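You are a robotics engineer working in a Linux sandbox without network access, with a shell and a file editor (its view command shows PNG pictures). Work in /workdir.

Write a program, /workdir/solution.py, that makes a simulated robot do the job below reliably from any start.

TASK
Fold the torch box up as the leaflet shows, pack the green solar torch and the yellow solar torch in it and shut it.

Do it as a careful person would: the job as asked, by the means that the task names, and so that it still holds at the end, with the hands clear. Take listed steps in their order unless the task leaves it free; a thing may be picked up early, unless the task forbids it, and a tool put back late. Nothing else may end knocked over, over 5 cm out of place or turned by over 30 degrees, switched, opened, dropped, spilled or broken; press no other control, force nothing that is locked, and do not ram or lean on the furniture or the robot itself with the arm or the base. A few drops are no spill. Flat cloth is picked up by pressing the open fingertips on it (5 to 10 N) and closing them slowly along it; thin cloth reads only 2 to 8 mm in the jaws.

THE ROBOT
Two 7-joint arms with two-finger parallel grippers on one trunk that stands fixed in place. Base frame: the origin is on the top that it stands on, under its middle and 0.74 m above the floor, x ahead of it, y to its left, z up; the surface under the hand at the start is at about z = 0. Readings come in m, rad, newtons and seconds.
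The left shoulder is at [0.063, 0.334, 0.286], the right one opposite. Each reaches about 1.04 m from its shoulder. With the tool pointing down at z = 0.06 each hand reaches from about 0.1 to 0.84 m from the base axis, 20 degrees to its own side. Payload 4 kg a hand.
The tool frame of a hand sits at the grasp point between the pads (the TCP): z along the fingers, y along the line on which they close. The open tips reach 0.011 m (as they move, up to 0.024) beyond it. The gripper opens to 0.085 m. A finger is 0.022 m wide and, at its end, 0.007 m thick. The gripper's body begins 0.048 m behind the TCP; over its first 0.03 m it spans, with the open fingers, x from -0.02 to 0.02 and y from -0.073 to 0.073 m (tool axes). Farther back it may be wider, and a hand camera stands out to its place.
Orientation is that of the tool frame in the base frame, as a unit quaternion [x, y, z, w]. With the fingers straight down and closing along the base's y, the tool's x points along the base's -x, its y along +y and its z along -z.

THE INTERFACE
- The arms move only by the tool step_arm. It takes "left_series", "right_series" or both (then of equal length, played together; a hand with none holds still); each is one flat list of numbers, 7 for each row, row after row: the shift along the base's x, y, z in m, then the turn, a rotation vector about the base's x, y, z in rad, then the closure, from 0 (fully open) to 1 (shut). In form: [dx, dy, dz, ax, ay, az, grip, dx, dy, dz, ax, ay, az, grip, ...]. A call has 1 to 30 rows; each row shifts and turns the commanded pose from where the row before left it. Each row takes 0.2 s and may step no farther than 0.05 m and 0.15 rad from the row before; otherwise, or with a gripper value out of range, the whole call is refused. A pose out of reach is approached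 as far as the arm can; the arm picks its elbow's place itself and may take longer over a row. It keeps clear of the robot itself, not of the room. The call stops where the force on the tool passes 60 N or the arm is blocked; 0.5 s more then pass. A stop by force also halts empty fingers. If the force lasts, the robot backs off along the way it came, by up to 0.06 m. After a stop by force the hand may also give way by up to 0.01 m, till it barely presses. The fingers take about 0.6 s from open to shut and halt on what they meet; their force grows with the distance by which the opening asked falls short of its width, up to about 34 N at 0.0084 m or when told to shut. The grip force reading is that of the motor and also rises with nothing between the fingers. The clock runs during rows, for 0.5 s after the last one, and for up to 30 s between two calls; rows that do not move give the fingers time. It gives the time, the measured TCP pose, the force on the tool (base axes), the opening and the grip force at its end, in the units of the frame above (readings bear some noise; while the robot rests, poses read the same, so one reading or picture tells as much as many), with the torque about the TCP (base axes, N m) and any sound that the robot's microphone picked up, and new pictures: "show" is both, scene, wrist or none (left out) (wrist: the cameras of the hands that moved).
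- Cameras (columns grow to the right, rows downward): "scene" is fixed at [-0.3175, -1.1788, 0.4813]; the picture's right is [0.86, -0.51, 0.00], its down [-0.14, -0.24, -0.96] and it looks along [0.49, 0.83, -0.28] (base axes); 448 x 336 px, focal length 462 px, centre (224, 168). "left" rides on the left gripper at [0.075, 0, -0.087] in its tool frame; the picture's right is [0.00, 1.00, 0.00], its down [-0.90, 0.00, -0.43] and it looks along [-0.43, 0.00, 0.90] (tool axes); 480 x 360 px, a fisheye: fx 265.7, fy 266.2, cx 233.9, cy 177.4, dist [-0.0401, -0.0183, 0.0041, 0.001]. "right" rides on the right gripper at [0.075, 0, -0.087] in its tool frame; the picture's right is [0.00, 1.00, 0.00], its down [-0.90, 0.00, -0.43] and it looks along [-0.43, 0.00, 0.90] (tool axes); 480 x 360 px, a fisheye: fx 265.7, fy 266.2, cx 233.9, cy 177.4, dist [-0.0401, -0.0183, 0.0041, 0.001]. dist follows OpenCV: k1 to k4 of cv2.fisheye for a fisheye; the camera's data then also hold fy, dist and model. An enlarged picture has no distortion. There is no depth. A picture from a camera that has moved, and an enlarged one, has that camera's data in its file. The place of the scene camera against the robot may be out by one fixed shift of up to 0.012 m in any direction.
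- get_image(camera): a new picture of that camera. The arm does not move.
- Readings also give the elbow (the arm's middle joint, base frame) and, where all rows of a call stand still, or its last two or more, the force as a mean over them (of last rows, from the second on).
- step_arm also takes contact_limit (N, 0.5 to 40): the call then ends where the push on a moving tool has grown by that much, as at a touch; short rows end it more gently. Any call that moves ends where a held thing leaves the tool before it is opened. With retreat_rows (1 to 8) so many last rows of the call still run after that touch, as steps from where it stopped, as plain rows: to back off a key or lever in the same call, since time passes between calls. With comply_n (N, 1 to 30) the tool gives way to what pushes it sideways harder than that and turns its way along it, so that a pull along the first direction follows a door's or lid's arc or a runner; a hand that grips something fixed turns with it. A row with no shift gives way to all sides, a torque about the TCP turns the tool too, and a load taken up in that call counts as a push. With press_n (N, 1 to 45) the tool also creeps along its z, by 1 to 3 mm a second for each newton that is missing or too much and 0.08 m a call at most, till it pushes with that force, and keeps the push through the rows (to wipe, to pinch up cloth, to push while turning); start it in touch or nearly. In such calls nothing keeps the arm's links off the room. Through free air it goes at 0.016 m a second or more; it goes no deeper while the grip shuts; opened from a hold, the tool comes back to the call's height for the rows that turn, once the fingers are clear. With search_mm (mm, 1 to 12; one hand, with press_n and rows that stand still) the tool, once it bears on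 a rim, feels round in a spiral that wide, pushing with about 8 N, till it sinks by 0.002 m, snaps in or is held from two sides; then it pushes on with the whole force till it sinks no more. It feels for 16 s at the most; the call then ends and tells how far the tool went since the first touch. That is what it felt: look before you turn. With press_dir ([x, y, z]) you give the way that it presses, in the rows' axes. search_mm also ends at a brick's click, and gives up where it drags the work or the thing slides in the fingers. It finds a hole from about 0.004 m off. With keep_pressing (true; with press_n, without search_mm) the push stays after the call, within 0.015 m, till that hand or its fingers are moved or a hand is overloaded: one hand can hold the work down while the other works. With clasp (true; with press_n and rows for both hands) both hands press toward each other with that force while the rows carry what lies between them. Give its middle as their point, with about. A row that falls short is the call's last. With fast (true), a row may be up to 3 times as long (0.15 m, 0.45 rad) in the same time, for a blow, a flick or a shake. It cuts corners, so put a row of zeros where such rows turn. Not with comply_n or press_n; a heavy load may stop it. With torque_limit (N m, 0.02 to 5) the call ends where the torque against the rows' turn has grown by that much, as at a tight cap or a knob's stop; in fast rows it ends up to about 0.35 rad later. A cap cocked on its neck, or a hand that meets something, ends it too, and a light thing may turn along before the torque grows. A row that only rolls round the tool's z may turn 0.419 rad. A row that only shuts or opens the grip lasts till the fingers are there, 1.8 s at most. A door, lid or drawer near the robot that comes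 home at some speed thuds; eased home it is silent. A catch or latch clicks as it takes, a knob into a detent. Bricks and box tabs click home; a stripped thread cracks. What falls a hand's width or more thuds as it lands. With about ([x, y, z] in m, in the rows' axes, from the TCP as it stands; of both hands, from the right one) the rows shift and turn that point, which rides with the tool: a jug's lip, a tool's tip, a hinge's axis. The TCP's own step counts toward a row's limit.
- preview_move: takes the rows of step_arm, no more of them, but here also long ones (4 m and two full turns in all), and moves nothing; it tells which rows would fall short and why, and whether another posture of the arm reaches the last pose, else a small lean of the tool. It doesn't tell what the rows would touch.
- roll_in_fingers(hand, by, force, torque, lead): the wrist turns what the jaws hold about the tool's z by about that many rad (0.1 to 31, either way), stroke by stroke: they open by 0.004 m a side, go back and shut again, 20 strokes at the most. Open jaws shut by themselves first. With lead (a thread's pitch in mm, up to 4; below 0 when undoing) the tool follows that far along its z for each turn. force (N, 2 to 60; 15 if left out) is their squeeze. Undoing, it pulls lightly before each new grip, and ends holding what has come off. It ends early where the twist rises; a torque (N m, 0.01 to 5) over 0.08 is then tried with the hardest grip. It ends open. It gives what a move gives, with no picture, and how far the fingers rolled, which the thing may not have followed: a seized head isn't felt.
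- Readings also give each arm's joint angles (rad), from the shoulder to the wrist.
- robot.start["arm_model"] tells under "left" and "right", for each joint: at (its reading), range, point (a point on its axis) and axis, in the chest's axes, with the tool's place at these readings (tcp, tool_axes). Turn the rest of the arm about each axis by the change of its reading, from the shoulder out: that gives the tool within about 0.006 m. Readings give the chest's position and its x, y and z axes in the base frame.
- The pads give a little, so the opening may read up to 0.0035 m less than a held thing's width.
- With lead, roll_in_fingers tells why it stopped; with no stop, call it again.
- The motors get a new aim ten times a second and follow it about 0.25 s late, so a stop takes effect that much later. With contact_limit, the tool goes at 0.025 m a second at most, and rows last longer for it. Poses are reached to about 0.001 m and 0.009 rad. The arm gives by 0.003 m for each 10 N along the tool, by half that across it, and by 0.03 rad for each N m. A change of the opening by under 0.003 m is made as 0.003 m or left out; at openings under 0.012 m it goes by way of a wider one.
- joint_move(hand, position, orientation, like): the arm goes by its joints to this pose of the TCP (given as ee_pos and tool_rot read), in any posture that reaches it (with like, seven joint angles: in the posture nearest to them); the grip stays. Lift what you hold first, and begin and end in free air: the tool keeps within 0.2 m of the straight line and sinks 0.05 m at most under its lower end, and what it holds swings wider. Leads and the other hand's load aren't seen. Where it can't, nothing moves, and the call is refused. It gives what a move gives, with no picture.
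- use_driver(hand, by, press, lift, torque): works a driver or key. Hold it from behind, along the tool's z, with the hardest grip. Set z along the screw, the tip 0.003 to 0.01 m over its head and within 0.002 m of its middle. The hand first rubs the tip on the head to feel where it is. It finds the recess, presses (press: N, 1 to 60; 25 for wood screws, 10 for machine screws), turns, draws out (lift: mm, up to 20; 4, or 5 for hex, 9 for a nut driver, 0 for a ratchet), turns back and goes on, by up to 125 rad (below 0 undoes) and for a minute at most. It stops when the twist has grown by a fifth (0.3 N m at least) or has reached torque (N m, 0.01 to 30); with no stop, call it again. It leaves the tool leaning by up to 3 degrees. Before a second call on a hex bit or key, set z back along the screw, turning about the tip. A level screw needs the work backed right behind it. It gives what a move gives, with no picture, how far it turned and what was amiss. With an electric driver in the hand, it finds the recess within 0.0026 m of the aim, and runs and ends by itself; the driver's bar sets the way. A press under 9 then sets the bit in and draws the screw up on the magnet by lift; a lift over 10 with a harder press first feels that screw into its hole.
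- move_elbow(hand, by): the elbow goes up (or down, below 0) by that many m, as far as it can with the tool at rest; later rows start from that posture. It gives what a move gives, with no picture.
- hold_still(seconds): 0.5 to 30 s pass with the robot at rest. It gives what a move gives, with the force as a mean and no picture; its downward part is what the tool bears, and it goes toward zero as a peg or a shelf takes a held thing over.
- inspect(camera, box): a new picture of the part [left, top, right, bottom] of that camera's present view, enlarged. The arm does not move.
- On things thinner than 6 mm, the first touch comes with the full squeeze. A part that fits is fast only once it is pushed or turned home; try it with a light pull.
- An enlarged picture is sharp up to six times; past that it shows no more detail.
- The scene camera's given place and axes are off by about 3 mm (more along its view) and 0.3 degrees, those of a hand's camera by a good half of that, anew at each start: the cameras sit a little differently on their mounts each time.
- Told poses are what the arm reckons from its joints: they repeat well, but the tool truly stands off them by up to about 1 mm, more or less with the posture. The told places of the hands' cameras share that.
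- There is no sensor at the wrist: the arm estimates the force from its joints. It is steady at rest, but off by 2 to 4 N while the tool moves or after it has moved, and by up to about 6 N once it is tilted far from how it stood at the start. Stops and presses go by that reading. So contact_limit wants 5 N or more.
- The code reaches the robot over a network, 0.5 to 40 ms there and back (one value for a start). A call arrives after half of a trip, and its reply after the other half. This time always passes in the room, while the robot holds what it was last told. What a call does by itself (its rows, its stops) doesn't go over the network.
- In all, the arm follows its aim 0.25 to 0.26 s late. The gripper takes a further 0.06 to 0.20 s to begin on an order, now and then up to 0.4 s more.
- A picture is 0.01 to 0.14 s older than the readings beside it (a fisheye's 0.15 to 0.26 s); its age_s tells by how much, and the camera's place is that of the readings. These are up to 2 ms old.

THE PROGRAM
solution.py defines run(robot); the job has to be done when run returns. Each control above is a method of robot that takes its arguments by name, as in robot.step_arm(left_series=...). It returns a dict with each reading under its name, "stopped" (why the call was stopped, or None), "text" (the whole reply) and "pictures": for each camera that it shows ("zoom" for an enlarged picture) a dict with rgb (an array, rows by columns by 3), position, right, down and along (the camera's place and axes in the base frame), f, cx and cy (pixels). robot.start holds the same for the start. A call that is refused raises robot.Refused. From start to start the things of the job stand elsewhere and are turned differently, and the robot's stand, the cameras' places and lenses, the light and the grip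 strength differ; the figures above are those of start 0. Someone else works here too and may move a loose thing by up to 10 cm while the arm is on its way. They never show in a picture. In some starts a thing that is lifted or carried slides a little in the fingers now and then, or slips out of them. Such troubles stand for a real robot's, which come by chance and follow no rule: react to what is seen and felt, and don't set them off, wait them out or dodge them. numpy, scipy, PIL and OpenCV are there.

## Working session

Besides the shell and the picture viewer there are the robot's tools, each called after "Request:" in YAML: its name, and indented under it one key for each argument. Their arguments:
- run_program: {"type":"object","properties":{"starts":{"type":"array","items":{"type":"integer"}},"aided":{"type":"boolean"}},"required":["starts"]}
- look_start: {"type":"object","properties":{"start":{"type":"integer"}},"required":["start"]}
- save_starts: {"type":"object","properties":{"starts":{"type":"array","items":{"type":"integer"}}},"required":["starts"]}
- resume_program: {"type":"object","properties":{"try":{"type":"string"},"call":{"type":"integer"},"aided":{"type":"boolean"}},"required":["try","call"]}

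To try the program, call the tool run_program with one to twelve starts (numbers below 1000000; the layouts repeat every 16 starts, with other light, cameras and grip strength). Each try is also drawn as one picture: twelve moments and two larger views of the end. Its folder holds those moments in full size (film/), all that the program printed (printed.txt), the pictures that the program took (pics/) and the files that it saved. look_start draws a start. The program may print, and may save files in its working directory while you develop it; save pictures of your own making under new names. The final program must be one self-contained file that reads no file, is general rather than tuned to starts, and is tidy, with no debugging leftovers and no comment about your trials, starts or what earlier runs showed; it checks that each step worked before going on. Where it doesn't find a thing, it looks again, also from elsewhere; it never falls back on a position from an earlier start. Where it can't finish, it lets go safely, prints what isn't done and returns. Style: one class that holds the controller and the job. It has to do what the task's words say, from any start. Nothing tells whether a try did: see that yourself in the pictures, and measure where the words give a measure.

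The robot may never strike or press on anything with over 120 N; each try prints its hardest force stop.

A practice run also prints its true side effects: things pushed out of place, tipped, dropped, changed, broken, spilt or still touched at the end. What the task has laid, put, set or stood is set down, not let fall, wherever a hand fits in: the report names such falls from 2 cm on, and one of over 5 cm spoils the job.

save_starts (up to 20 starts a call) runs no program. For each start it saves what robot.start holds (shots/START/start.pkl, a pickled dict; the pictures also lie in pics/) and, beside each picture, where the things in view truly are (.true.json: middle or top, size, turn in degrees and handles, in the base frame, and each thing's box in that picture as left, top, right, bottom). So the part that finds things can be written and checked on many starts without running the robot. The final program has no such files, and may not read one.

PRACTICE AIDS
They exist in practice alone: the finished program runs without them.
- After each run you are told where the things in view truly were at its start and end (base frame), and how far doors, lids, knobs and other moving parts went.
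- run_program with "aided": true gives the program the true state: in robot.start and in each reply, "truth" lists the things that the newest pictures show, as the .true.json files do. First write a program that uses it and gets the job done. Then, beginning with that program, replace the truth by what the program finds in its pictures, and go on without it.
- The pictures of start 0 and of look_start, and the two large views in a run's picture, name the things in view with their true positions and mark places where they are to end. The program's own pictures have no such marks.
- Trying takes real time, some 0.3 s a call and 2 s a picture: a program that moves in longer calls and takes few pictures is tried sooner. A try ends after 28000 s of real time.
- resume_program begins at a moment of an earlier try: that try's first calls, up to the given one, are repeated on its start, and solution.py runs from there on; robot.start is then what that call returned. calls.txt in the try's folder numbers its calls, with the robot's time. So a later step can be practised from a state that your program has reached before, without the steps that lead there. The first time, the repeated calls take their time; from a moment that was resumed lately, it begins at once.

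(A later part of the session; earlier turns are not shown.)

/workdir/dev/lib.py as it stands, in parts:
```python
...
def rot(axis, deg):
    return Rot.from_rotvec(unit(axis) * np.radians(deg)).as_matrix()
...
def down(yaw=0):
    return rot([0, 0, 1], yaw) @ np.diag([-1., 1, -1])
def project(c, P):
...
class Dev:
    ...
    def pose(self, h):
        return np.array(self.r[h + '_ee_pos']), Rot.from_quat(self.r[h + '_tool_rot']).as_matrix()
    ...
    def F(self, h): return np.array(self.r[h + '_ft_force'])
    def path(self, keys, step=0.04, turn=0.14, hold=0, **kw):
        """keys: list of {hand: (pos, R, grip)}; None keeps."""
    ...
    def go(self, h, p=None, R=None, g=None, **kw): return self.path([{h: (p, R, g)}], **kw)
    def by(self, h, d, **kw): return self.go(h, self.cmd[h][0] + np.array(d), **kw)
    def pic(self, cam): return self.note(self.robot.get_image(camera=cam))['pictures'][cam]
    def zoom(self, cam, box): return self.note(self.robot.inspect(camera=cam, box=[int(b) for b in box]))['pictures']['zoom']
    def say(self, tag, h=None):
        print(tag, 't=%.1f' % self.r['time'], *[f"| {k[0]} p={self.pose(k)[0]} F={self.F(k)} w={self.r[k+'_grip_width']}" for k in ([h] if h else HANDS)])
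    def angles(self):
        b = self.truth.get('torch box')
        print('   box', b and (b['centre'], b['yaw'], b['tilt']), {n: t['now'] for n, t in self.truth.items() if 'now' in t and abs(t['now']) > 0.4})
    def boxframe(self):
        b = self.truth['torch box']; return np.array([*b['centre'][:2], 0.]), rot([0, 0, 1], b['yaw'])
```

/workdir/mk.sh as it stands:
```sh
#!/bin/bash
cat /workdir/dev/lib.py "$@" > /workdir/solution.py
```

Request:
run_program:
  starts: [9]
  aided: true

```text
start 9: the program ran to its end; ended at 32 s after 30 calls; force stops 0; side effects: none; picture: runs/006_start9/film.png
truly, at the start (base frame, m): torch box middle [0.267, -0.111, 0.001], turned 180.0 degrees; green solar torch middle [0.152, -0.587, 0.024], turned 118.0 degrees; torch box inside top [0.267, -0.112, 0.002], turned 180.0 degrees; yellow solar torch middle [0.235, 0.121, 0.024], turned 108.0 degrees; mirror cone middle [0.037, -0.95, 0.009], turned 90.0 degrees; solar lid middle [0.167, -0.95, 0.005], turned 90.0 degrees; lantern globe middle [0.037, -1.07, 0.03], turned 90.0 degrees; torch box left front ear middle [0.403, -0.003, 0.001], turned to -0.0 degrees (shut 90.0, open 0.0); torch box left side middle [0.403, -0.112, 0.001], turned to -0.0 degrees (shut 90.0, open 0.0); torch box left back ear middle [0.402, -0.221, 0.001], turned to -0.0 degrees (shut 90.0, open 0.0); torch box front wall middle [0.267, 0.004, 0.001], turned to -0.0 degrees (shut 90.0, open 0.0); torch box wall top middle [0.267, 0.04, 0.001], turned to -0.0 degrees (shut 90.0, open 0.0); torch box inner wall middle [0.268, 0.075, 0.001], turned to -0.0 degrees (shut 90.0, open 0.0)
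truly, at the end (base frame, m): torch box middle [0.266, -0.111, 0.001], turned 180.0 degrees; green solar torch middle [0.152, -0.587, 0.024], turned 118.0 degrees; torch box inside top [0.266, -0.112, 0.002], turned 180.0 degrees; yellow solar torch middle [0.235, 0.121, 0.024], turned 108.0 degrees; torch box back wall middle [0.266, -0.226, 0.001], turned to 0.0 degrees (shut 90.0, open 0.0); torch box right side middle [0.13, -0.11, 0.001], turned to 0.0 degrees (shut 90.0, open 0.0); torch box right back ear middle [0.13, -0.219, 0.001], turned to 0.1 degrees (shut 90.0, open 0.0); torch box front wall middle [0.267, 0.004, 0.001], turned to 0.0 degrees (shut 90.0, open 0.0); torch box left side middle [0.403, -0.112, 0.001], turned to 0.0 degrees (shut 90.0, open 0.0); torch box right front ear middle [0.131, -0.001, 0.001], turned to -0.0 degrees (shut 90.0, open 0.0); torch box left back ear middle [0.402, -0.221, 0.001], turned to 0.0 degrees (shut 90.0, open 0.0); torch box lid middle [0.265, -0.338, 0.001], turned to -0.0 degrees (shut 90.0, open 0.0); torch box wall top middle [0.267, 0.04, 0.001], turned to -0.0 degrees (shut 90.0, open 0.0); torch box right lid wing middle [0.139, -0.341, 0.001], turned to 0.0 degrees (shut 90.0, open 0.0); torch box left front ear middle [0.403, -0.003, 0.001], turned to 0.0 degrees (shut 90.0, open 0.0); torch box inner wall middle [0.268, 0.075, 0.001], turned to -0.0 degrees (shut 90.0, open 0.0)
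truly, parts that move: torch box left front ear turns from 90 (shut) to 0 (open) degrees: -0 at the start, -0 to -0 on the way, 0 at the end; torch box left side turns from 90 (shut) to 0 (open) degrees: -0 at the start, -0 to -0 on the way, 0 at the end; torch box left back ear turns from 90 (shut) to 0 (open) degrees: -0 at the start, -0 to -0 on the way, 0 at the end; torch box front wall turns from 90 (shut) to 0 (open) degrees: -0 at the start, -0 to -0 on the way, 0 at the end; torch box wall top turns from 90 (shut) to 0 (open) degrees: -0 at the start, -0 to -0 on the way, -0 at the end; torch box inner wall turns from 90 (shut) to 0 (open) degrees: -0 at the start, -0 to -0 on the way, -0 at the end; torch box lid flap turns from 90 (shut) to 0 (open) degrees: -0 at the start, -0 to -0 on the way, -0 at the end; torch box left lid wing turns from 90 (shut) to 0 (open) degrees: -0 at the start, -0 to -0 on the way, 0 at the end
w 13 (right hand): the force on the tool changed by as much as was asked; the commanded pose now lies on the row's line, as far along as the tool got
touch t=16.2 | r p=[ 0.3016 -0.1104  0.0257] F=[-1.4  2.3  2.1] w=0.0
time: 16.2
left_ee_pos: [0.4004, 0.2997, 0.3006]
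left_tool_rot: [-0.001, 1.0, 0.002, 0.001]
left_ft_force: [1.0, 0.1, -0.3]
left_ft_torque: [-0.11, 0.32, 0.04]
left_grip_width: 0.0
left_grasp_force: 29.7
left_joint angles: [-0.035, 0.103, -0.136, 1.773, 0.017, 1.264, 3.033]
left_elbow: [0.1021, 0.337, 0.704]
right_ee_pos: [0.3016, -0.1104, 0.0257]
right_tool_rot: [-0.002, 1.0, -0.001, -0.001]
right_ft_force: [-1.4, 2.3, 2.1]
right_ft_torque: [-0.42, -0.19, 0.02]
right_grip_width: 0.0
right_grasp_force: 27.9
right_joint angles: [1.555, 1.018, 1.306, 2.279, -1.269, 1.035, -2.574]
right_elbow: [0.0761, 0.0309, 0.5011]
right joints allow a turn about the tool's z of: [0.524, -6.283]
chest position: [-0.0001, -0.0001, 0.286]
chest axes: [[1.0, 0.0, 0.0], [0.0, 1.0, 0.0], [0.0, 0.0, 1.0]]
stopped in row 13 (right hand): the force on the tool changed by as much as was asked; the commanded pose now lies on the row's line, as far along as the tool got
rest t=17.6 | r p=[ 0.3016 -0.1103  0.0257] F=[-1.3  1.8  1.6] w=0.0
press t=18.9 | r p=[ 0.3016 -0.1103  0.0256] F=[-1.9  1.8  3.9] w=0.0
press t=20.2 | r p=[ 0.3016 -0.1103  0.0256] F=[-2.2  1.6  6.7] w=0.0
press t=21.6 | r p=[ 0.3016 -0.1103  0.0255] F=[-2.5  1.2  9.2] w=0.0
press t=22.9 | r p=[ 0.3016 -0.1103  0.0255] F=[-2.9  0.9 12.3] w=0.0
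  OFF right [0.0004 0.0036 0.004 ] ["right joints allow a turn about the tool's z of: [0.698, -6.283]"]
drag t=25.6 | r p=[ 0.302  -0.1468  0.0257] F=[-1.9  6.6  8.8] w=0.0
   box ([0.267, -0.111, 0.001], 180.0, 0) {}
  OFF right [0.0327 0.0013 0.0039] ['right hand out of reach, approached as far as the arm can: row 8 (row 8: joint 4 at its end (1 is at the shoulder); short by 0.009 m and 0.0 rad)', "right joints allow a turn about the tool's z of: [0.698, -6.283]"]
drag t=27.8 | r p=[ 0.2343 -0.1491  0.0256] F=[ 6.3 -0.4 10.3] w=0.0
   box ([0.266, -0.111, 0.001], 180.0, 0) {}
  OFF right [0.0305 0.0017 0.0039] ["right joints allow a turn about the tool's z of: [1.047, -6.283]"]
turn t=30.3 | r p=[ 0.2321 -0.1487  0.0256] F=[ 0.8 -0.1 11.8] w=0.0
   box ([0.266, -0.111, 0.001], 180.0, 0) {}
  OFF right [0.0286 0.0003 0.    ] ["right joints allow a turn about the tool's z of: [0.873, -6.283]"]
up t=31.9 | r p=[ 0.2302 -0.1501  0.0717] F=[-1.2 -0.6 -0.2] w=0.0
```

```bash
cd /workdir; ls runs/006*
```

```text
calls.txt
film
film.png
ortho.pkl
pics
printed.txt
solution.py
```

```bash
cd /workdir; cat runs/006_start9/printed.txt | head -8; cat > ortho.py <<'E'
import pickle,sys,numpy as np,cv2
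sys.path.insert(0,'dev'); from lib import *
pics,truth=pickle.load(open('runs/006_start9/ortho.pkl','rb'))
c=np.array([0.267,-0.111,0.002]); B=rot([0,0,1],180)
res=0.0004
ys=np.arange(-0.24,0.39,res); xs=np.arange(-0.19,0.19,res)
X,Y=np.meshgrid(xs,ys,indexing='ij'); P=c+np.stack([X,Y,0*X],-1)@B.T
out=np.zeros((*X.shape,3),np.uint8); best=np.full(X.shape,1e9)
for p in pics:
    u,v=project(p,P); h,w=p['rgb'].shape[:2]
    ok=(u>1)&(v>1)&(u<w-2)&(v<h-2)
    if p.get('model')=='fisheye': ok&=~((v>205)&(abs(u-234)<70))
    dist=np.linalg.norm(P-p['position'],axis=-1)+(1 if p.get('model')=='fisheye' else 0)
    im=cv2.remap(p['rgb'][:,:,::-1],u.astype('f4'),v.astype('f4'),cv2.INTER_LINEAR)
    ok&=im.max(-1)>60
    m=ok&(dist<best); out[m]=im[m]; best[m]=dist[m]
for y in np.arange(-0.2,0.39,0.05):
    j=int((y+0.24)/res); cv2.line(out,(j,0),(j,15),(0,0,255)); cv2.putText(out,'%d'%round(y*1000),(j+2,25),0,0.4,(0,0,255))
for x in np.arange(-0.15,0.19,0.05):
    j=int((x+0.19)/res); cv2.line(out,(0,j),(15,j),(0,0,255)); cv2.putText(out,'%d'%round(x*1000),(17,j),0,0.4,(0,0,255))
cv2.imwrite('a.png',out)
E
python3 ortho.py
```

```text
look t=6.0 | r p=[ 0.3307 -0.3802  0.1996] F=[0.  0.5 0.8] w=0.0
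look t=8.6 | r p=[ 0.3305 -0.2007  0.2003] F=[-0.6  0.4 -0.3] w=0.0
look t=10.3 | r p=[ 0.3304 -0.0305  0.1995] F=[0.3 1.3 0.6] w=0.0
above t=13.1 | r p=[ 0.3013 -0.1106  0.0596] F=[-0.7  1.2  0. ] w=0.0
  STOP stopped in row 13 (right hand): the force on the tool changed by as much as was asked; the commanded pose now lies on the row's line, as far along as the tool got
touch t=16.2 | r p=[ 0.3016 -0.1104  0.0257] F=[-1.4  2.3  2.1] w=0.0
time: 16.2
left_ee_pos: [0.4004, 0.2997, 0.3006]
```

View /workdir/a.png

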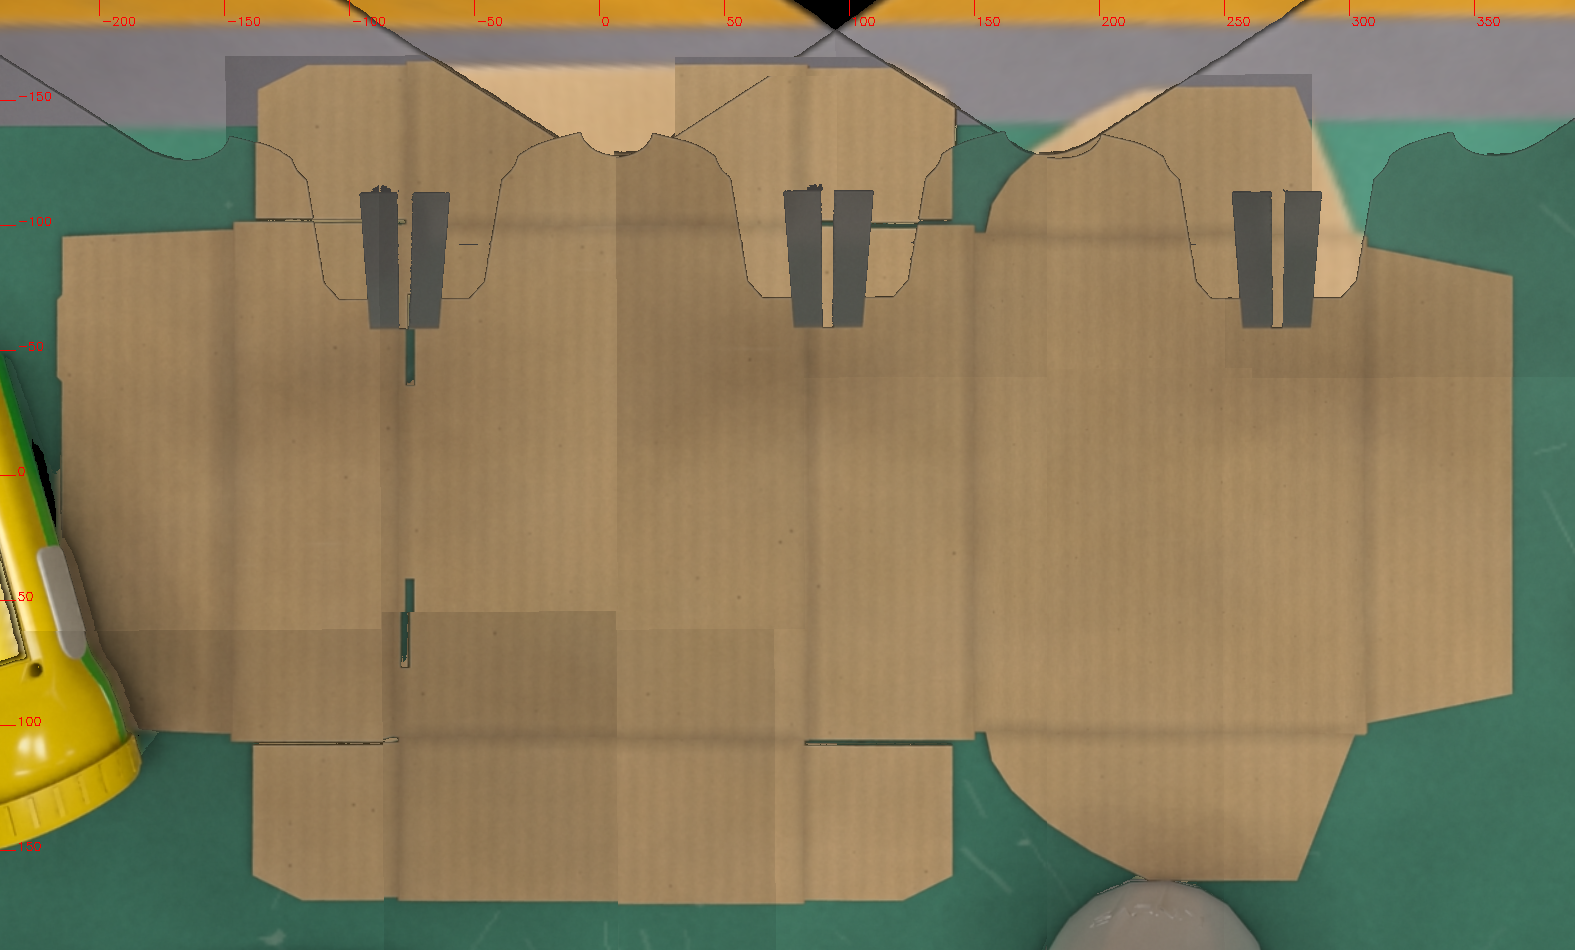

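```bash
cd /workdir/dev; cat > e2.py <<'E'
def run(robot):
    d = Dev(robot); c, B = d.boxframe()
    d.path([{'left': ([0.4, 0.1, 0.25], down(0), 1), 'right': ([0.46, -0.4, 0.25], down(0), 1)}])
    d.path([{'left': ([0.2, -0.06, 0.05], down(0), 1), 'right': ([0.455, -0.13, 0.06], down(90), 1)}])
    d.go('left',[0.2,-0.06,0.0257-0.005],step=0.005,hold=2); d.say('hold')
    # right: side wall edge at x=0.4365; pad half thickness .007
    d.go('right',[0.45,-0.13,0.020],step=0.01,hold=2); d.say('down','right')
    for i in range(5):
        d.by('right',[-0.002,0,0],hold=2); d.say('push','right')
    p0=d.cmd['right'][0].copy(); L=0.066
    def arc(a,L=L): 
        a=np.radians(a); return p0+np.array([-L*(1-np.cos(a)),0,L*np.sin(a)])
    for a in [10,20,30,45]:
        d.path([{'right':(arc(b),)} for b in np.linspace(a-10,a,4)[1:]],hold=1); d.say('arc %d'%a,'right'); d.pic('scene'); d.angles()
    for x in [0.38,0.36,0.34]:
        d.go('right',[x,-0.13,0.024+0.035],step=0.005,hold=2); d.say('push','right'); d.pic('scene'); d.angles()
        d.go('right',[0.44,-0.13,0.024+0.035],step=0.01,hold=2); d.pic('scene'); d.angles()
        robot.hold_still(seconds=5); d.pic('scene'); d.angles()
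    d.go('right',[0.33,-0.13,0.024+0.035],step=0.005,hold=2)
    d.go('right',[0.325,-0.13,0.024+0.015],step=0.005,hold=2); d.say('push','right'); d.pic('scene'); d.angles()
    d.go('right',[0.44,-0.13,0.024+0.085],step=0.01,hold=2); d.pic('scene'); d.angles()
    robot.hold_still(seconds=20); d.pic('scene'); d.angles()
E
../mk.sh e2.py
```

```text
(no output)
```

Request:
run_program:
  starts: [9]
  aided: true

```text
start 9: the program ran to its end; ended at 91 s after 42 calls; force stops 0; side effects: twin box is still touched; twin box left side is still touched; picture: runs/007_start9/film.png
truly, at the start (base frame, m): torch box middle [0.267, -0.111, 0.001], turned 180.0 degrees; green solar torch middle [0.152, -0.587, 0.024], turned 118.0 degrees; torch box inside top [0.267, -0.112, 0.002], turned 180.0 degrees; yellow solar torch middle [0.235, 0.121, 0.024], turned 108.0 degrees; mirror cone middle [0.037, -0.95, 0.009], turned 90.0 degrees; solar lid middle [0.167, -0.95, 0.005], turned 90.0 degrees; lantern globe middle [0.037, -1.07, 0.03], turned 90.0 degrees; torch box left front ear middle [0.403, -0.003, 0.001], turned to -0.0 degrees (shut 90.0, open 0.0); torch box left side middle [0.403, -0.112, 0.001], turned to -0.0 degrees (shut 90.0, open 0.0); torch box left back ear middle [0.402, -0.221, 0.001], turned to -0.0 degrees (shut 90.0, open 0.0); torch box front wall middle [0.267, 0.004, 0.001], turned to -0.0 degrees (shut 90.0, open 0.0); torch box wall top middle [0.267, 0.04, 0.001], turned to -0.0 degrees (shut 90.0, open 0.0); torch box inner wall middle [0.268, 0.075, 0.001], turned to -0.0 degrees (shut 90.0, open 0.0)
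truly, at the end (base frame, m): torch box middle [0.286, -0.115, 0.02], turned -179.0 degrees; green solar torch middle [0.152, -0.587, 0.024], turned 118.0 degrees; torch box inside top [0.286, -0.116, 0.021], turned -179.0 degrees; yellow solar torch middle [0.234, 0.123, 0.024], turned 110.0 degrees; torch box left side middle [0.411, -0.113, 0.063], turned to 34.4 degrees (shut 90.0, open 0.0); torch box right side middle [0.151, -0.117, 0.001], turned to 10.8 degrees (shut 90.0, open 0.0); torch box right front ear middle [0.15, -0.008, 0.001], turned to 0.3 degrees (shut 90.0, open 0.0); torch box front wall middle [0.285, 0.0, 0.02], turned to 0.3 degrees (shut 90.0, open 0.0); torch box left back ear middle [0.418, -0.221, 0.057], turned to -15.7 degrees (shut 90.0, open 0.0); torch box wall top middle [0.284, 0.036, 0.02], turned to -0.7 degrees (shut 90.0, open 0.0); torch box left front ear middle [0.415, -0.005, 0.057], turned to -15.8 degrees (shut 90.0, open 0.0); torch box inner wall middle [0.284, 0.07, 0.02], turned to -0.5 degrees (shut 90.0, open 0.0); torch box right back ear middle [0.153, -0.226, 0.001], turned to 0.3 degrees (shut 90.0, open 0.0); torch box back wall middle [0.288, -0.23, 0.022], turned to 3.0 degrees (shut 90.0, open 0.0); torch box left lid wing middle [0.411, -0.344, 0.052], turned to 0.1 degrees (shut 90.0, open 0.0); torch box lid middle [0.288, -0.341, 0.029], turned to 0.7 degrees (shut 90.0, open 0.0)
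truly, parts that move: torch box left front ear turns from 90 (shut) to 0 (open) degrees: -0 at the start, -33.9 to -0 on the way, -15.8 at the end; torch box left side turns from 90 (shut) to 0 (open) degrees: -0 at the start, -0 to 153 on the way, 34.4 at the end; torch box left back ear turns from 90 (shut) to 0 (open) degrees: -0 at the start, -33.9 to -0 on the way, -15.7 at the end; torch box front wall turns from 90 (shut) to 0 (open) degrees: -0 at the start, -0 to 0.3 on the way, 0.3 at the end; torch box wall top turns from 90 (shut) to 0 (open) degrees: -0 at the start, -0.7 to -0 on the way, -0.7 at the end; torch box inner wall turns from 90 (shut) to 0 (open) degrees: -0 at the start, -0.5 to -0 on the way, -0.5 at the end; torch box left lid wing turns from 90 (shut) to 0 (open) degrees: -0 at the start, -0 to 0.1 on the way, 0.1 at the end; torch box lid flap turns from 90 (shut) to 0 (open) degrees: -0 at the start, -0 to -0 on the way, -0 at the end
: 30.9}
arc 45 t=23.2 | r p=[ 0.4219 -0.1305  0.0676] F=[ 2.   0.9 -0.8] w=0.0
   box ([0.266, -0.111, 0.001], 180.0, 0) {'left side': 46.2}
  OFF right [ 0.0154 -0.0005  0.023 ] ["right joints allow a turn about the tool's z of: [1.745, -6.283]"]
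push t=26.0 | r p=[ 0.3954 -0.1305  0.082 ] F=[14.7 -5.8 43.7] w=0.0
   box ([0.266, -0.111, 0.001], 180.0, 0) {'left side': 71.8}
   box ([0.266, -0.111, 0.001], 180.0, 0) {'left side': 33.7}
   box ([0.266, -0.111, 0.001], 180.0, 0) {'left side': 33.7}
  OFF right [0.0078 0.0002 0.0207] ["right joints allow a turn about the tool's z of: [1.745, -6.283]"]
push t=37.9 | r p=[ 0.3678 -0.1298  0.0797] F=[ 2.2 -4.2 43.7] w=0.0
   box ([0.266, -0.111, 0.001], 180.0, 0) {'left side': 95.5}
  OFF right [-0.0057  0.0003 -0.0028] ["right joints allow a turn about the tool's z of: [1.745, -6.283]"]
   box ([0.273, -0.113, 0.005], -180.0, 2) {'left side': 23.2, 'back wall': 0.5, 'right side': 2.5}
   box ([0.273, -0.113, 0.006], -180.0, 3) {'left side': 21.3, 'back wall': 0.6, 'right side': 2.9}
  OFF right [ 0.0052 -0.0012  0.0122] ["right joints allow a turn about the tool's z of: [1.745, -6.283]"]
push t=51.0 | r p=[ 0.3452 -0.1312  0.0712] F=[ 0.  -4.  23.3] w=0.0068
   box ([0.27, -0.113, 0.001], 180.0, 0) {'left side': 117.4, 'right side': 1.2}
  OFF right [-0.0053  0.0006  0.0008] ["right joints allow a turn about the tool's z of: [1.745, -6.283]"]
   box ([0.285, -0.113, 0.001], -179.0, 0) {'left side': 40.8, 'right side': 0.8}
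   box ([0.285, -0.113, 0.001], -179.0, 0) {'left side': 40.9, 'right side': 0.8}
  OFF right [ 0.0077 -0.0012  0.0037] ["right joints allow a turn about the tool's z of: [1.745, -6.283]"]
  OFF right [ 0.0022 -0.0013  0.0104] ["right joints allow a turn about the tool's z of: [1.745, -6.283]"]
push t=66.9 | r p=[ 0.3272 -0.1313  0.0494] F=[-4.2 -3.  20.8] w=0.0104
   box ([0.278, -0.114, 0.001], 179.0, 0) {'left front ear': -33.9, 'left side': 153.0, 'left back ear': -33.9, 'right side': 0.7}
  OFF right [-0.0081  0.0004 -0.0044] ["right joints allow a turn about the tool's z of: [1.745, -6.283]"]
   box ([0.285, -0.114, 0.02], -179.0, 11) {'left front ear': -15.8, 'left side': 34.0, 'left back ear': -15.8, 'wall top': -0.7, 'inner wall': -0.5, 'lid': 0.7, 'back wall': 3.0, 'right side': 10.8}
   box ([0.286, -0.115, 0.02], -179.0, 11) {'left front ear': -15.8, 'left side': 34.4, 'left back ear': -15.7, 'wall top': -0.7, 'inner wall': -0.5, 'lid': 0.7, 'back wall': 3.0, 'right side': 10.8}
```

```bash
cd /workdir; cat $(ls -d runs/* | tail -1)/printed.txt | cut -c1-220
```

```text
  OFF left [-0.0004  0.0007  0.0052] ["left joints allow a turn about the tool's z of: [2.269, -4.363]"]
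hold t=10.1 | l p=[ 0.1996 -0.0593  0.0259] F=[-0.2  4.  14.7] w=0.0 | r p=[ 0.4559 -0.1307  0.0614] F=[ 0.4  1.2 -1.2] w=0.0
down t=12.1 | r p=[ 0.4505 -0.1305  0.0213] F=[0.3 0.4 0.2] w=0.0
push t=13.2 | r p=[ 0.4492 -0.1306  0.0214] F=[ 0.4 -0.1 -0.9] w=0.0
push t=14.3 | r p=[ 0.4469 -0.1309  0.0214] F=[ 0.2  1.1 -0.8] w=0.0
push t=15.5 | r p=[ 0.4456 -0.1309  0.0212] F=[0.  0.3 0.3] w=0.0
push t=16.6 | r p=[ 0.4429 -0.1305  0.0213] F=[-0.4  1.8 -0.9] w=0.0
push t=17.7 | r p=[ 0.4415 -0.1307  0.0214] F=[ 1.9  1.5 -0.4] w=0.0
arc 10 t=19.1 | r p=[ 0.4406 -0.1308  0.0323] F=[-0.2  2.  -0.9] w=0.0
   box ([0.267, -0.111, 0.001], 180.0, 0) {'left side': 9.9}
arc 20 t=20.4 | r p=[ 0.4374 -0.131   0.0436] F=[ 1.2  0.3 -1.8] w=0.0
   box ([0.266, -0.111, 0.001], 180.0, 0) {'left side': 20.5}
arc 30 t=21.8 | r p=[ 0.4326 -0.1306  0.054 ] F=[ 1.3  1.  -1.6] w=0.0
   box ([0.266, -0.111, 0.001], 180.0, 0) {'left side': 30.9}
arc 45 t=23.2 | r p=[ 0.4219 -0.1305  0.0676] F=[ 2.   0.9 -0.8] w=0.0
   box ([0.266, -0.111, 0.001], 180.0, 0) {'left side': 46.2}
  OFF right [ 0.0154 -0.0005  0.023 ] ["right joints allow a turn about the tool's z of: [1.745, -6.283]"]
push t=26.0 | r p=[ 0.3954 -0.1305  0.082 ] F=[14.7 -5.8 43.7] w=0.0
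   box ([0.266, -0.111, 0.001], 180.0, 0) {'left side': 71.8}
   box ([0.266, -0.111, 0.001], 180.0, 0) {'left side': 33.7}
   box ([0.266, -0.111, 0.001], 180.0, 0) {'left side': 33.7}
  OFF right [0.0078 0.0002 0.0207] ["right joints allow a turn about the tool's z of: [1.745, -6.283]"]
push t=37.9 | r p=[ 0.3678 -0.1298  0.0797] F=[ 2.2 -4.2 43.7] w=0.0
   box ([0.266, -0.111, 0.001], 180.0, 0) {'left side': 95.5}
  OFF right [-0.0057  0.0003 -0.0028] ["right joints allow a turn about the tool's z of: [1.745, -6.283]"]
   box ([0.273, -0.113, 0.005], -180.0, 2) {'left side': 23.2, 'back wall': 0.5, 'right side': 2.5}
   box ([0.273, -0.113, 0.006], -180.0, 3) {'left side': 21.3, 'back wall': 0.6, 'right side': 2.9}
  OFF right [ 0.0052 -0.0012  0.0122] ["right joints allow a turn about the tool's z of: [1.745, -6.283]"]
push t=51.0 | r p=[ 0.3452 -0.1312  0.0712] F=[ 0.  -4.  23.3] w=0.0068
   box ([0.27, -0.113, 0.001], 180.0, 0) {'left side': 117.4, 'right side': 1.2}
  OFF right [-0.0053  0.0006  0.0008] ["right joints allow a turn about the tool's z of: [1.745, -6.283]"]
   box ([0.285, -0.113, 0.001], -179.0, 0) {'left side': 40.8, 'right side': 0.8}
   box ([0.285, -0.113, 0.001], -179.0, 0) {'left side': 40.9, 'right side': 0.8}
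  OFF right [ 0.0077 -0.0012  0.0037] ["right joints allow a turn about the tool's z of: [1.745, -6.283]"]
  OFF right [ 0.0022 -0.0013  0.0104] ["right joints allow a turn about the tool's z of: [1.745, -6.283]"]
push t=66.9 | r p=[ 0.3272 -0.1313  0.0494] F=[-4.2 -3.  20.8] w=0.0104
   box ([0.278, -0.114, 0.001], 179.0, 0) {'left front ear': -33.9, 'left side': 153.0, 'left back ear': -33.9, 'right side': 0.7}
  OFF right [-0.0081  0.0004 -0.0044] ["right joints allow a turn about the tool's z of: [1.745, -6.283]"]
   box ([0.285, -0.114, 0.02], -179.0, 11) {'left front ear': -15.8, 'left side': 34.0, 'left back ear': -15.8, 'wall top': -0.7, 'inner wall': -0.5, 'lid': 0.7, 'back wall': 3.0, 'right side': 10.8}
   box ([0.286, -0.115, 0.02], -179.0, 11) {'left front ear': -15.8, 'left side': 34.4, 'left back ear': -15.7, 'wall top': -0.7, 'inner wall': -0.5, 'lid': 0.7, 'back wall': 3.0, 'right side': 10.8}
```

View /workdir/runs/007_start9/film.png

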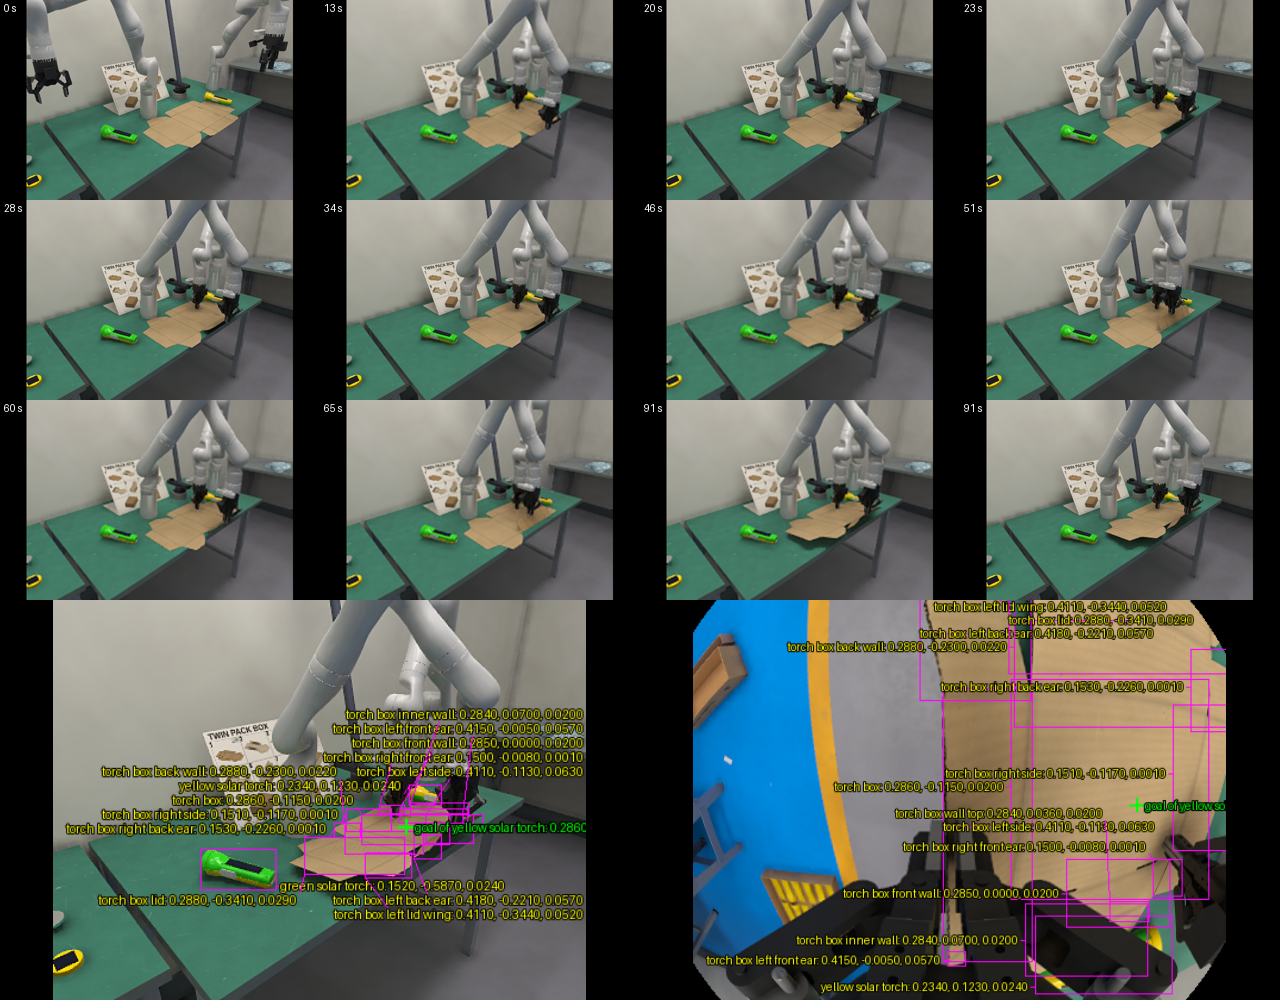

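```bash
cd /workdir/dev; cat > e3.py <<'E'
def run(robot):
    d = Dev(robot); c, B = d.boxframe()
    d.path([{'left': ([0.4, 0.1, 0.25], down(0), 1), 'right': ([0.46, -0.4, 0.25], down(90), 1)},{'right':(None,down(179))}])
    d.path([{'left': ([0.2, -0.06, 0.05], down(0), 1), 'right': ([0.455, -0.13, 0.06], down(180), 1)}])
    d.go('left',[0.2,-0.06,0.0257-0.005],step=0.005,hold=2)
    H=np.array([0.3705,-0.13,0.001])
    def at(a,r,dz=0):
        a=np.radians(a); return H+np.array([r*np.cos(a)+0.011,0,r*np.sin(a)+0.024+dz])
    def ang(tag):
        d.pic('scene'); t=d.truth; print(tag,t['left side']['now'],t['left front ear']['now'],d.F('right'),t['torch box']['centre'])
    d.go('right',at(0,0.072,-0.004),step=0.01); d.go('right',at(0,0.0645,-0.004),step=0.003)
    last=0
    for a in [20,40,60]:
        d.path([{'right':(at(b,0.0645,-0.004),)} for b in np.arange(last,a+1,5)],hold=2); ang('to %d'%a)
        if a<60:
            d.path([{'right':(at(b,0.0645+0.01*(a-b)/a,-0.004),)} for b in np.arange(a,-1,-5)]+[{'right':(at(0,0.08,-0.004),)}],hold=2); ang('  free')
            last=5*int(d.truth['left side']['now']/5)
            d.go('right',at(last,0.08,-0.004));d.go('right',at(last,0.0645,-0.004),step=0.003)
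    d.path([{'right':(at(b,0.0645,-0.004-(b-60)*0.0005),)} for b in np.arange(60,91,5)],hold=2); ang('to 90')
    for a in [90,110,130,150,165,176]:
        d.path([{'right':(at(b,0.048),)} for b in np.r_[np.arange(90,a,10),a]],hold=2); ang('to %d'%a)
        d.path([{'right':(at(b,0.048),)} for b in np.arange(a,89,-10)]+[{'right':(at(90,0.048)+[0.06,0,-0.025],)}],hold=2); ang('  free')
    robot.hold_still(seconds=20); ang('later')
    d.path([{'right':(at(90,0.048),)}]+[{'right':(at(b,0.048),)} for b in np.r_[np.arange(90,176,10),176]],hold=2)
    robot.hold_still(seconds=10); ang('held')
    d.path([{'right':(at(b,0.048),)} for b in np.arange(a,89,-10)]+[{'right':(at(90,0.048)+[0.06,0,-0.025],)}],hold=2); ang('  free')
    # gripper pictures
    d.path([{'left':([0.2,-0.06,0.2],),'right':([0.46,-0.2,0.2],)},{'left':([0.4,0.1,0.25],),'right':([0.45,-0.25,0.25],down(90))},
            {'left':([0.45,0.0,0.2],rot([1,0,0],-65)@down(-90))}])
    pics=[]
    for yaw in [90,180]:
        for g in [1,0]:
            d.go('right',None,down(yaw),g,hold=4)
            pics.append((d.pic('left'),d.zoom('left',[130,60,330,210]),d.pose('right')))
    pickle.dump(pics,open('grip.pkl','wb'))
E
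../mk.sh e3.py; sed -i "s/if e > 0.004: print('  OFF'.*/if e > 0.007: print('  OFF', h, self.pose(h)[0] - self.cmd[h][0], [l for l in r['text'].split('\\\\n') if not l.startswith(('left_', 'right_', 'chest', 'time', 'left joints', 'right joints'))])/" lib.py; ../mk.sh e3.py; grep OFF lib.py
```

```text
            if e > 0.007: print('  OFF', h, self.pose(h)[0] - self.cmd[h][0], [l for l in r['text'].split('\n') if not l.startswith(('left_', 'right_', 'chest', 'time', 'left joints', 'right joints'))])
```

Request:
run_program:
  starts: [9]
  aided: true

```text
start 9: the program ran to its end; ended at 118 s after 66 calls; force stops 0; side effects: none; picture: runs/008_start9/film.png
truly, at the start (base frame, m): torch box middle [0.267, -0.111, 0.001], turned 180.0 degrees; green solar torch middle [0.152, -0.587, 0.024], turned 118.0 degrees; torch box inside top [0.267, -0.112, 0.002], turned 180.0 degrees; yellow solar torch middle [0.235, 0.121, 0.024], turned 108.0 degrees; mirror cone middle [0.037, -0.95, 0.009], turned 90.0 degrees; solar lid middle [0.167, -0.95, 0.005], turned 90.0 degrees; lantern globe middle [0.037, -1.07, 0.03], turned 90.0 degrees; torch box left front ear middle [0.403, -0.003, 0.001], turned to -0.0 degrees (shut 90.0, open 0.0); torch box left side middle [0.403, -0.112, 0.001], turned to -0.0 degrees (shut 90.0, open 0.0); torch box left back ear middle [0.402, -0.221, 0.001], turned to -0.0 degrees (shut 90.0, open 0.0); torch box front wall middle [0.267, 0.004, 0.001], turned to -0.0 degrees (shut 90.0, open 0.0); torch box wall top middle [0.267, 0.04, 0.001], turned to -0.0 degrees (shut 90.0, open 0.0); torch box inner wall middle [0.268, 0.075, 0.001], turned to -0.0 degrees (shut 90.0, open 0.0)
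truly, at the end (base frame, m): torch box middle [0.266, -0.111, 0.001], turned 180.0 degrees; green solar torch middle [0.152, -0.587, 0.024], turned 118.0 degrees; torch box inside top [0.266, -0.113, 0.002], turned 180.0 degrees; yellow solar torch middle [0.235, 0.121, 0.024], turned 108.0 degrees; torch box left front ear middle [0.387, -0.013, 0.037], turned to -46.8 degrees (shut 90.0, open 0.0); torch box left side middle [0.365, -0.112, 0.034], turned to 99.2 degrees (shut 90.0, open 0.0); torch box left back ear middle [0.385, -0.212, 0.037], turned to -46.9 degrees (shut 90.0, open 0.0); torch box front wall middle [0.267, 0.004, 0.001], turned to 0.0 degrees (shut 90.0, open 0.0); torch box wall top middle [0.267, 0.039, 0.001], turned to -0.0 degrees (shut 90.0, open 0.0); torch box left lid wing middle [0.391, -0.343, 0.001], turned to 0.0 degrees (shut 90.0, open 0.0); torch box inner wall middle [0.268, 0.074, 0.001], turned to -0.0 degrees (shut 90.0, open 0.0); torch box back wall middle [0.266, -0.227, 0.001], turned to 0.0 degrees (shut 90.0, open 0.0); torch box lid middle [0.265, -0.338, 0.001], turned to -0.1 degrees (shut 90.0, open 0.0); torch box lid flap middle [0.264, -0.446, 0.001], turned to 0.0 degrees (shut 90.0, open 0.0); torch box right front ear middle [0.131, -0.001, 0.001], turned to 0.0 degrees (shut 90.0, open 0.0); torch box right side middle [0.13, -0.111, 0.001], turned to 0.1 degrees (shut 90.0, open 0.0)
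truly, parts that move: torch box left front ear turns from 90 (shut) to 0 (open) degrees: -0 at the start, -81.9 to -0 on the way, -46.8 at the end; torch box left side turns from 90 (shut) to 0 (open) degrees: -0 at the start, -0 to 165.8 on the way, 99.2 at the end; torch box left back ear turns from 90 (shut) to 0 (open) degrees: -0 at the start, -82 to -0 on the way, -46.9 at the end; torch box front wall turns from 90 (shut) to 0 (open) degrees: -0 at the start, -0 to -0 on the way, 0 at the end; torch box wall top turns from 90 (shut) to 0 (open) degrees: -0 at the start, -0 to -0 on the way, -0 at the end; torch box inner wall turns from 90 (shut) to 0 (open) degrees: -0 at the start, -0 to -0 on the way, -0 at the end; torch box left lid wing turns from 90 (shut) to 0 (open) degrees: -0 at the start, -0 to -0 on the way, 0 at the end; torch box lid flap turns from 90 (shut) to 0 (open) degrees: -0 at the start, -0 to -0 on the way, 0 at the end
to 20 19.5 0.0 [ 4.4  1.6 -1.3] [0.266, -0.111, 0.001]
  free 4.3 0.0 [-0.2  1.5 -1. ] [0.266, -0.111, 0.001]
to 40 39.7 0.0 [ 3.1  0.3 -1.4] [0.266, -0.111, 0.001]
  free 16.0 -0.0 [-1.1  0.4 -1. ] [0.266, -0.111, 0.001]
to 60 60.2 -0.0 [ 2.1  1.2 -0.5] [0.266, -0.111, 0.001]
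to 90 90.3 -0.0 [0.2 1.5 0.8] [0.266, -0.111, 0.001]
to 90 90.0 -0.0 [ 1.4  1.1 -1. ] [0.266, -0.111, 0.001]
  free 46.7 -0.0 [-0.8  0.2 -0.6] [0.266, -0.111, 0.001]
to 110 109.1 -0.0 [1.3 0.5 0.5] [0.266, -0.111, 0.001]
  free 54.9 -0.0 [-1.4  1.2 -0.4] [0.266, -0.111, 0.001]
to 130 129.3 -0.0 [0.9 1.4 1.8] [0.266, -0.111, 0.001]
  free 66.2 -0.0 [-0.4  1.3 -1.3] [0.266, -0.111, 0.001]
to 150 146.0 -15.0 [1.4 1.2 4.7] [0.266, -0.111, 0.001]
  free 75.6 -2.5 [ 0.1  0.3 -0.4] [0.266, -0.111, 0.001]
to 165 158.7 -55.1 [ 3.   1.4 10.3] [0.266, -0.111, 0.001]
  free 84.2 -31.6 [ 0.8  2.  -1.3] [0.266, -0.111, 0.001]
  OFF right [0.0016 0.     0.0087] []
to 176 165.7 -78.4 [ 1.4 -1.8 21.8] [0.266, -0.111, 0.001]
  free 90.9 -38.0 [-2.1  1.3 -1. ] [0.266, -0.111, 0.001]
later 90.8 -37.9 [-2.1  1.3 -1. ] [0.266, -0.111, 0.001]
  OFF right [ 0.0019 -0.0001  0.0087] []
held 165.8 -81.9 [ 0.4 -1.5 20.1] [0.266, -0.111, 0.001]
  free 99.2 -46.8 [-1.2  1.9  1.1] [0.266, -0.111, 0.001]
  OFF left [-0.0031  0.0077  0.0039] ['left hand out of reach, approached as far as the arm can: row 1 (row 1: joint 7 at its end (1 is at the shoulder); short by 0.008 m and 0.122 rad)']
```

```bash
cd /workdir; python3 - <<'E'
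import pickle,sys,numpy as np,cv2
sys.path.insert(0,'dev'); from lib import *
pics=pickle.load(open('runs/008_start9/grip.pkl','rb'))
res=0.0006; outs=[]
for k,(full,z,(p,R)) in enumerate(pics):
    ax=0 if k>=2 else 1
    a=np.arange(-0.12,0.12,res); zz=np.arange(-0.26,0.04,res)
    Z,A=np.meshgrid(zz,a,indexing='ij'); P=p+A[...,None]*R[:,ax]+Z[...,None]*R[:,2]
    u,v=project(full,P); im=cv2.remap(full['rgb'][:,:,::-1],u.astype('f4'),v.astype('f4'),cv2.INTER_LINEAR)
    u,v=project(z,P); ok=(u>1)&(v>1)&(u<z['rgb'].shape[1]-2)&(v<z['rgb'].shape[0]-2)
    im[ok]=cv2.remap(z['rgb'][:,:,::-1],u.astype('f4'),v.astype('f4'),cv2.INTER_LINEAR)[ok]
    im=(255*(im/255.)**0.6).astype('u1')
    for t in np.arange(-0.24,0.03,0.02):
        j=int((t+0.26)/res); cv2.line(im,(0,j),(10,j),(0,0,255)); cv2.putText(im,'%d'%round(t*1000),(12,j+4),0,0.35,(0,0,255))
    for t in np.arange(-0.1,0.11,0.02):
        j=int((t+0.12)/res); cv2.line(im,(j,490),(j,500),(0,0,255)); cv2.putText(im,'%d'%round(t*1000),(j-10,486),0,0.35,(0,0,255))
    outs.append(im); print(full['position']-p)
cv2.imwrite('a.png',np.hstack(outs))
E
cd dev; python3 - <<'E'
s=open('e3.py').read()
i=s.index("    last=0"); 
s=s[:i]+'''    d.path([{'right':(at(b,0.0645,-0.004-max(0,b-60)*0.0005),)} for b in np.arange(0,91,5)],hold=2); ang('to 90')
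    a=136
    for T in [0,2,4,8,15,30,60,120]:
        d.path([{'right':(at(b,0.048),)} for b in np.r_[np.arange(90,a,10),a]],hold=0)
        for k in range(int(np.ceil(T/30))): robot.hold_still(seconds=min(T,30))
        d.path([{'right':(at(b,0.048),)} for b in np.arange(a,89,-10)]+[{'right':(at(90,0.048)+[0.06,0,-0.025],)}],hold=2); ang('  free after %d'%T)
    for k in range(3): robot.hold_still(seconds=30); ang('later')
'''
open('e4.py','w').write(s)
E
../mk.sh e4.py
```

```text
[-0.0175  0.3707 -0.0704]
[-0.0174  0.3706 -0.0703]
[-0.0171  0.3709 -0.0703]
[-0.0172  0.3708 -0.0702]
```

Request:
run_program:
  starts: [9]
  aided: true

```text
start 9: the program ran to its end; ended at 390 s after 48 calls; force stops 0; side effects: twin box is still touched; picture: runs/009_start9/film.png
truly, at the start (base frame, m): torch box middle [0.267, -0.111, 0.001], turned 180.0 degrees; green solar torch middle [0.152, -0.587, 0.024], turned 118.0 degrees; torch box inside top [0.267, -0.112, 0.002], turned 180.0 degrees; yellow solar torch middle [0.235, 0.121, 0.024], turned 108.0 degrees; mirror cone middle [0.037, -0.95, 0.009], turned 90.0 degrees; solar lid middle [0.167, -0.95, 0.005], turned 90.0 degrees; lantern globe middle [0.037, -1.07, 0.03], turned 90.0 degrees; torch box left front ear middle [0.403, -0.003, 0.001], turned to -0.0 degrees (shut 90.0, open 0.0); torch box left side middle [0.403, -0.112, 0.001], turned to -0.0 degrees (shut 90.0, open 0.0); torch box left back ear middle [0.402, -0.221, 0.001], turned to -0.0 degrees (shut 90.0, open 0.0); torch box front wall middle [0.267, 0.004, 0.001], turned to -0.0 degrees (shut 90.0, open 0.0); torch box wall top middle [0.267, 0.04, 0.001], turned to -0.0 degrees (shut 90.0, open 0.0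); torch box inner wall middle [0.268, 0.075, 0.001], turned to -0.0 degrees (shut 90.0, open 0.0)
truly, at the end (base frame, m): torch box middle [0.266, -0.112, 0.001], turned 180.0 degrees; green solar torch middle [0.152, -0.587, 0.024], turned 118.0 degrees; torch box inside top [0.266, -0.113, 0.002], turned 180.0 degrees; yellow solar torch middle [0.237, 0.121, 0.024], turned 108.0 degrees; torch box left side middle [0.375, -0.113, 0.034], turned to 80.8 degrees (shut 90.0, open 0.0); torch box right side middle [0.13, -0.111, 0.001], turned to 0.0 degrees (shut 90.0, open 0.0); torch box right front ear middle [0.131, -0.002, 0.001], turned to 0.0 degrees (shut 90.0, open 0.0); torch box front wall middle [0.267, 0.003, 0.001], turned to 0.0 degrees (shut 90.0, open 0.0); torch box left back ear middle [0.375, -0.222, 0.033], turned to 0.0 degrees (shut 90.0, open 0.0); torch box wall top middle [0.267, 0.039, 0.001], turned to -0.0 degrees (shut 90.0, open 0.0); torch box left front ear middle [0.376, -0.003, 0.033], turned to 0.0 degrees (shut 90.0, open 0.0); torch box inner wall middle [0.268, 0.074, 0.001], turned to -0.0 degrees (shut 90.0, open 0.0); torch box right back ear middle [0.13, -0.22, 0.001], turned to 0.0 degrees (shut 90.0, open 0.0); torch box back wall middle [0.266, -0.227, 0.001], turned to 0.0 degrees (shut 90.0, open 0.0); torch box left lid wing middle [0.391, -0.343, 0.001], turned to -0.0 degrees (shut 90.0, open 0.0); torch box lid middle [0.265, -0.339, 0.001], turned to -0.0 degrees (shut 90.0, open 0.0)
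truly, parts that move: torch box left front ear turns from 90 (shut) to 0 (open) degrees: -0 at the start, -0 to -0 on the way, 0 at the end; torch box left side turns from 90 (shut) to 0 (open) degrees: -0 at the start, -0 to 136.7 on the way, 80.8 at the end; torch box left back ear turns from 90 (shut) to 0 (open) degrees: -0 at the start, -0 to -0 on the way, 0 at the end; torch box front wall turns from 90 (shut) to 0 (open) degrees: -0 at the start, -0 to -0 on the way, 0 at the end; torch box wall top turns from 90 (shut) to 0 (open) degrees: -0 at the start, -0 to -0 on the way, -0 at the end; torch box inner wall turns from 90 (shut) to 0 (open) degrees: -0 at the start, -0 to -0 on the way, -0 at the end; torch box left lid wing turns from 90 (shut) to 0 (open) degrees: -0 at the start, -0 to -0 on the way, -0 at the end; torch box lid flap turns from 90 (shut) to 0 (open) degrees: -0 at the start, -0 to -0 on the way, -0 at the end
to 90 90.3 0.0 [0.9 1.3 0.1] [0.266, -0.111, 0.001]
  free after 0 68.2 0.0 [-1.6  1.5 -0.5] [0.266, -0.111, 0.001]
  free after 2 76.5 0.0 [-0.9  1.1 -0.6] [0.266, -0.111, 0.001]
  free after 4 79.7 0.0 [-1.8  0.6 -0.7] [0.266, -0.111, 0.001]
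  free after 8 80.8 -0.0 [-0.6  1.4 -0.1] [0.266, -0.111, 0.001]
  free after 15 80.8 -0.0 [-0.3  0.6 -0.5] [0.266, -0.111, 0.001]
  free after 30 80.9 0.0 [-0.7  2.1 -0.8] [0.266, -0.111, 0.001]
  free after 60 80.9 0.0 [0.2 1.6 0.1] [0.266, -0.112, 0.001]
  free after 120 80.9 0.0 [-1.2 -0.6 -0.3] [0.266, -0.112, 0.001]
later 80.8 0.0 [-1.2 -0.6 -0.3] [0.266, -0.112, 0.001]
later 80.8 0.0 [-1.2 -0.6 -0.3] [0.266, -0.112, 0.001]
later 80.8 0.0 [-1.2 -0.6 -0.3] [0.266, -0.112, 0.001]
```

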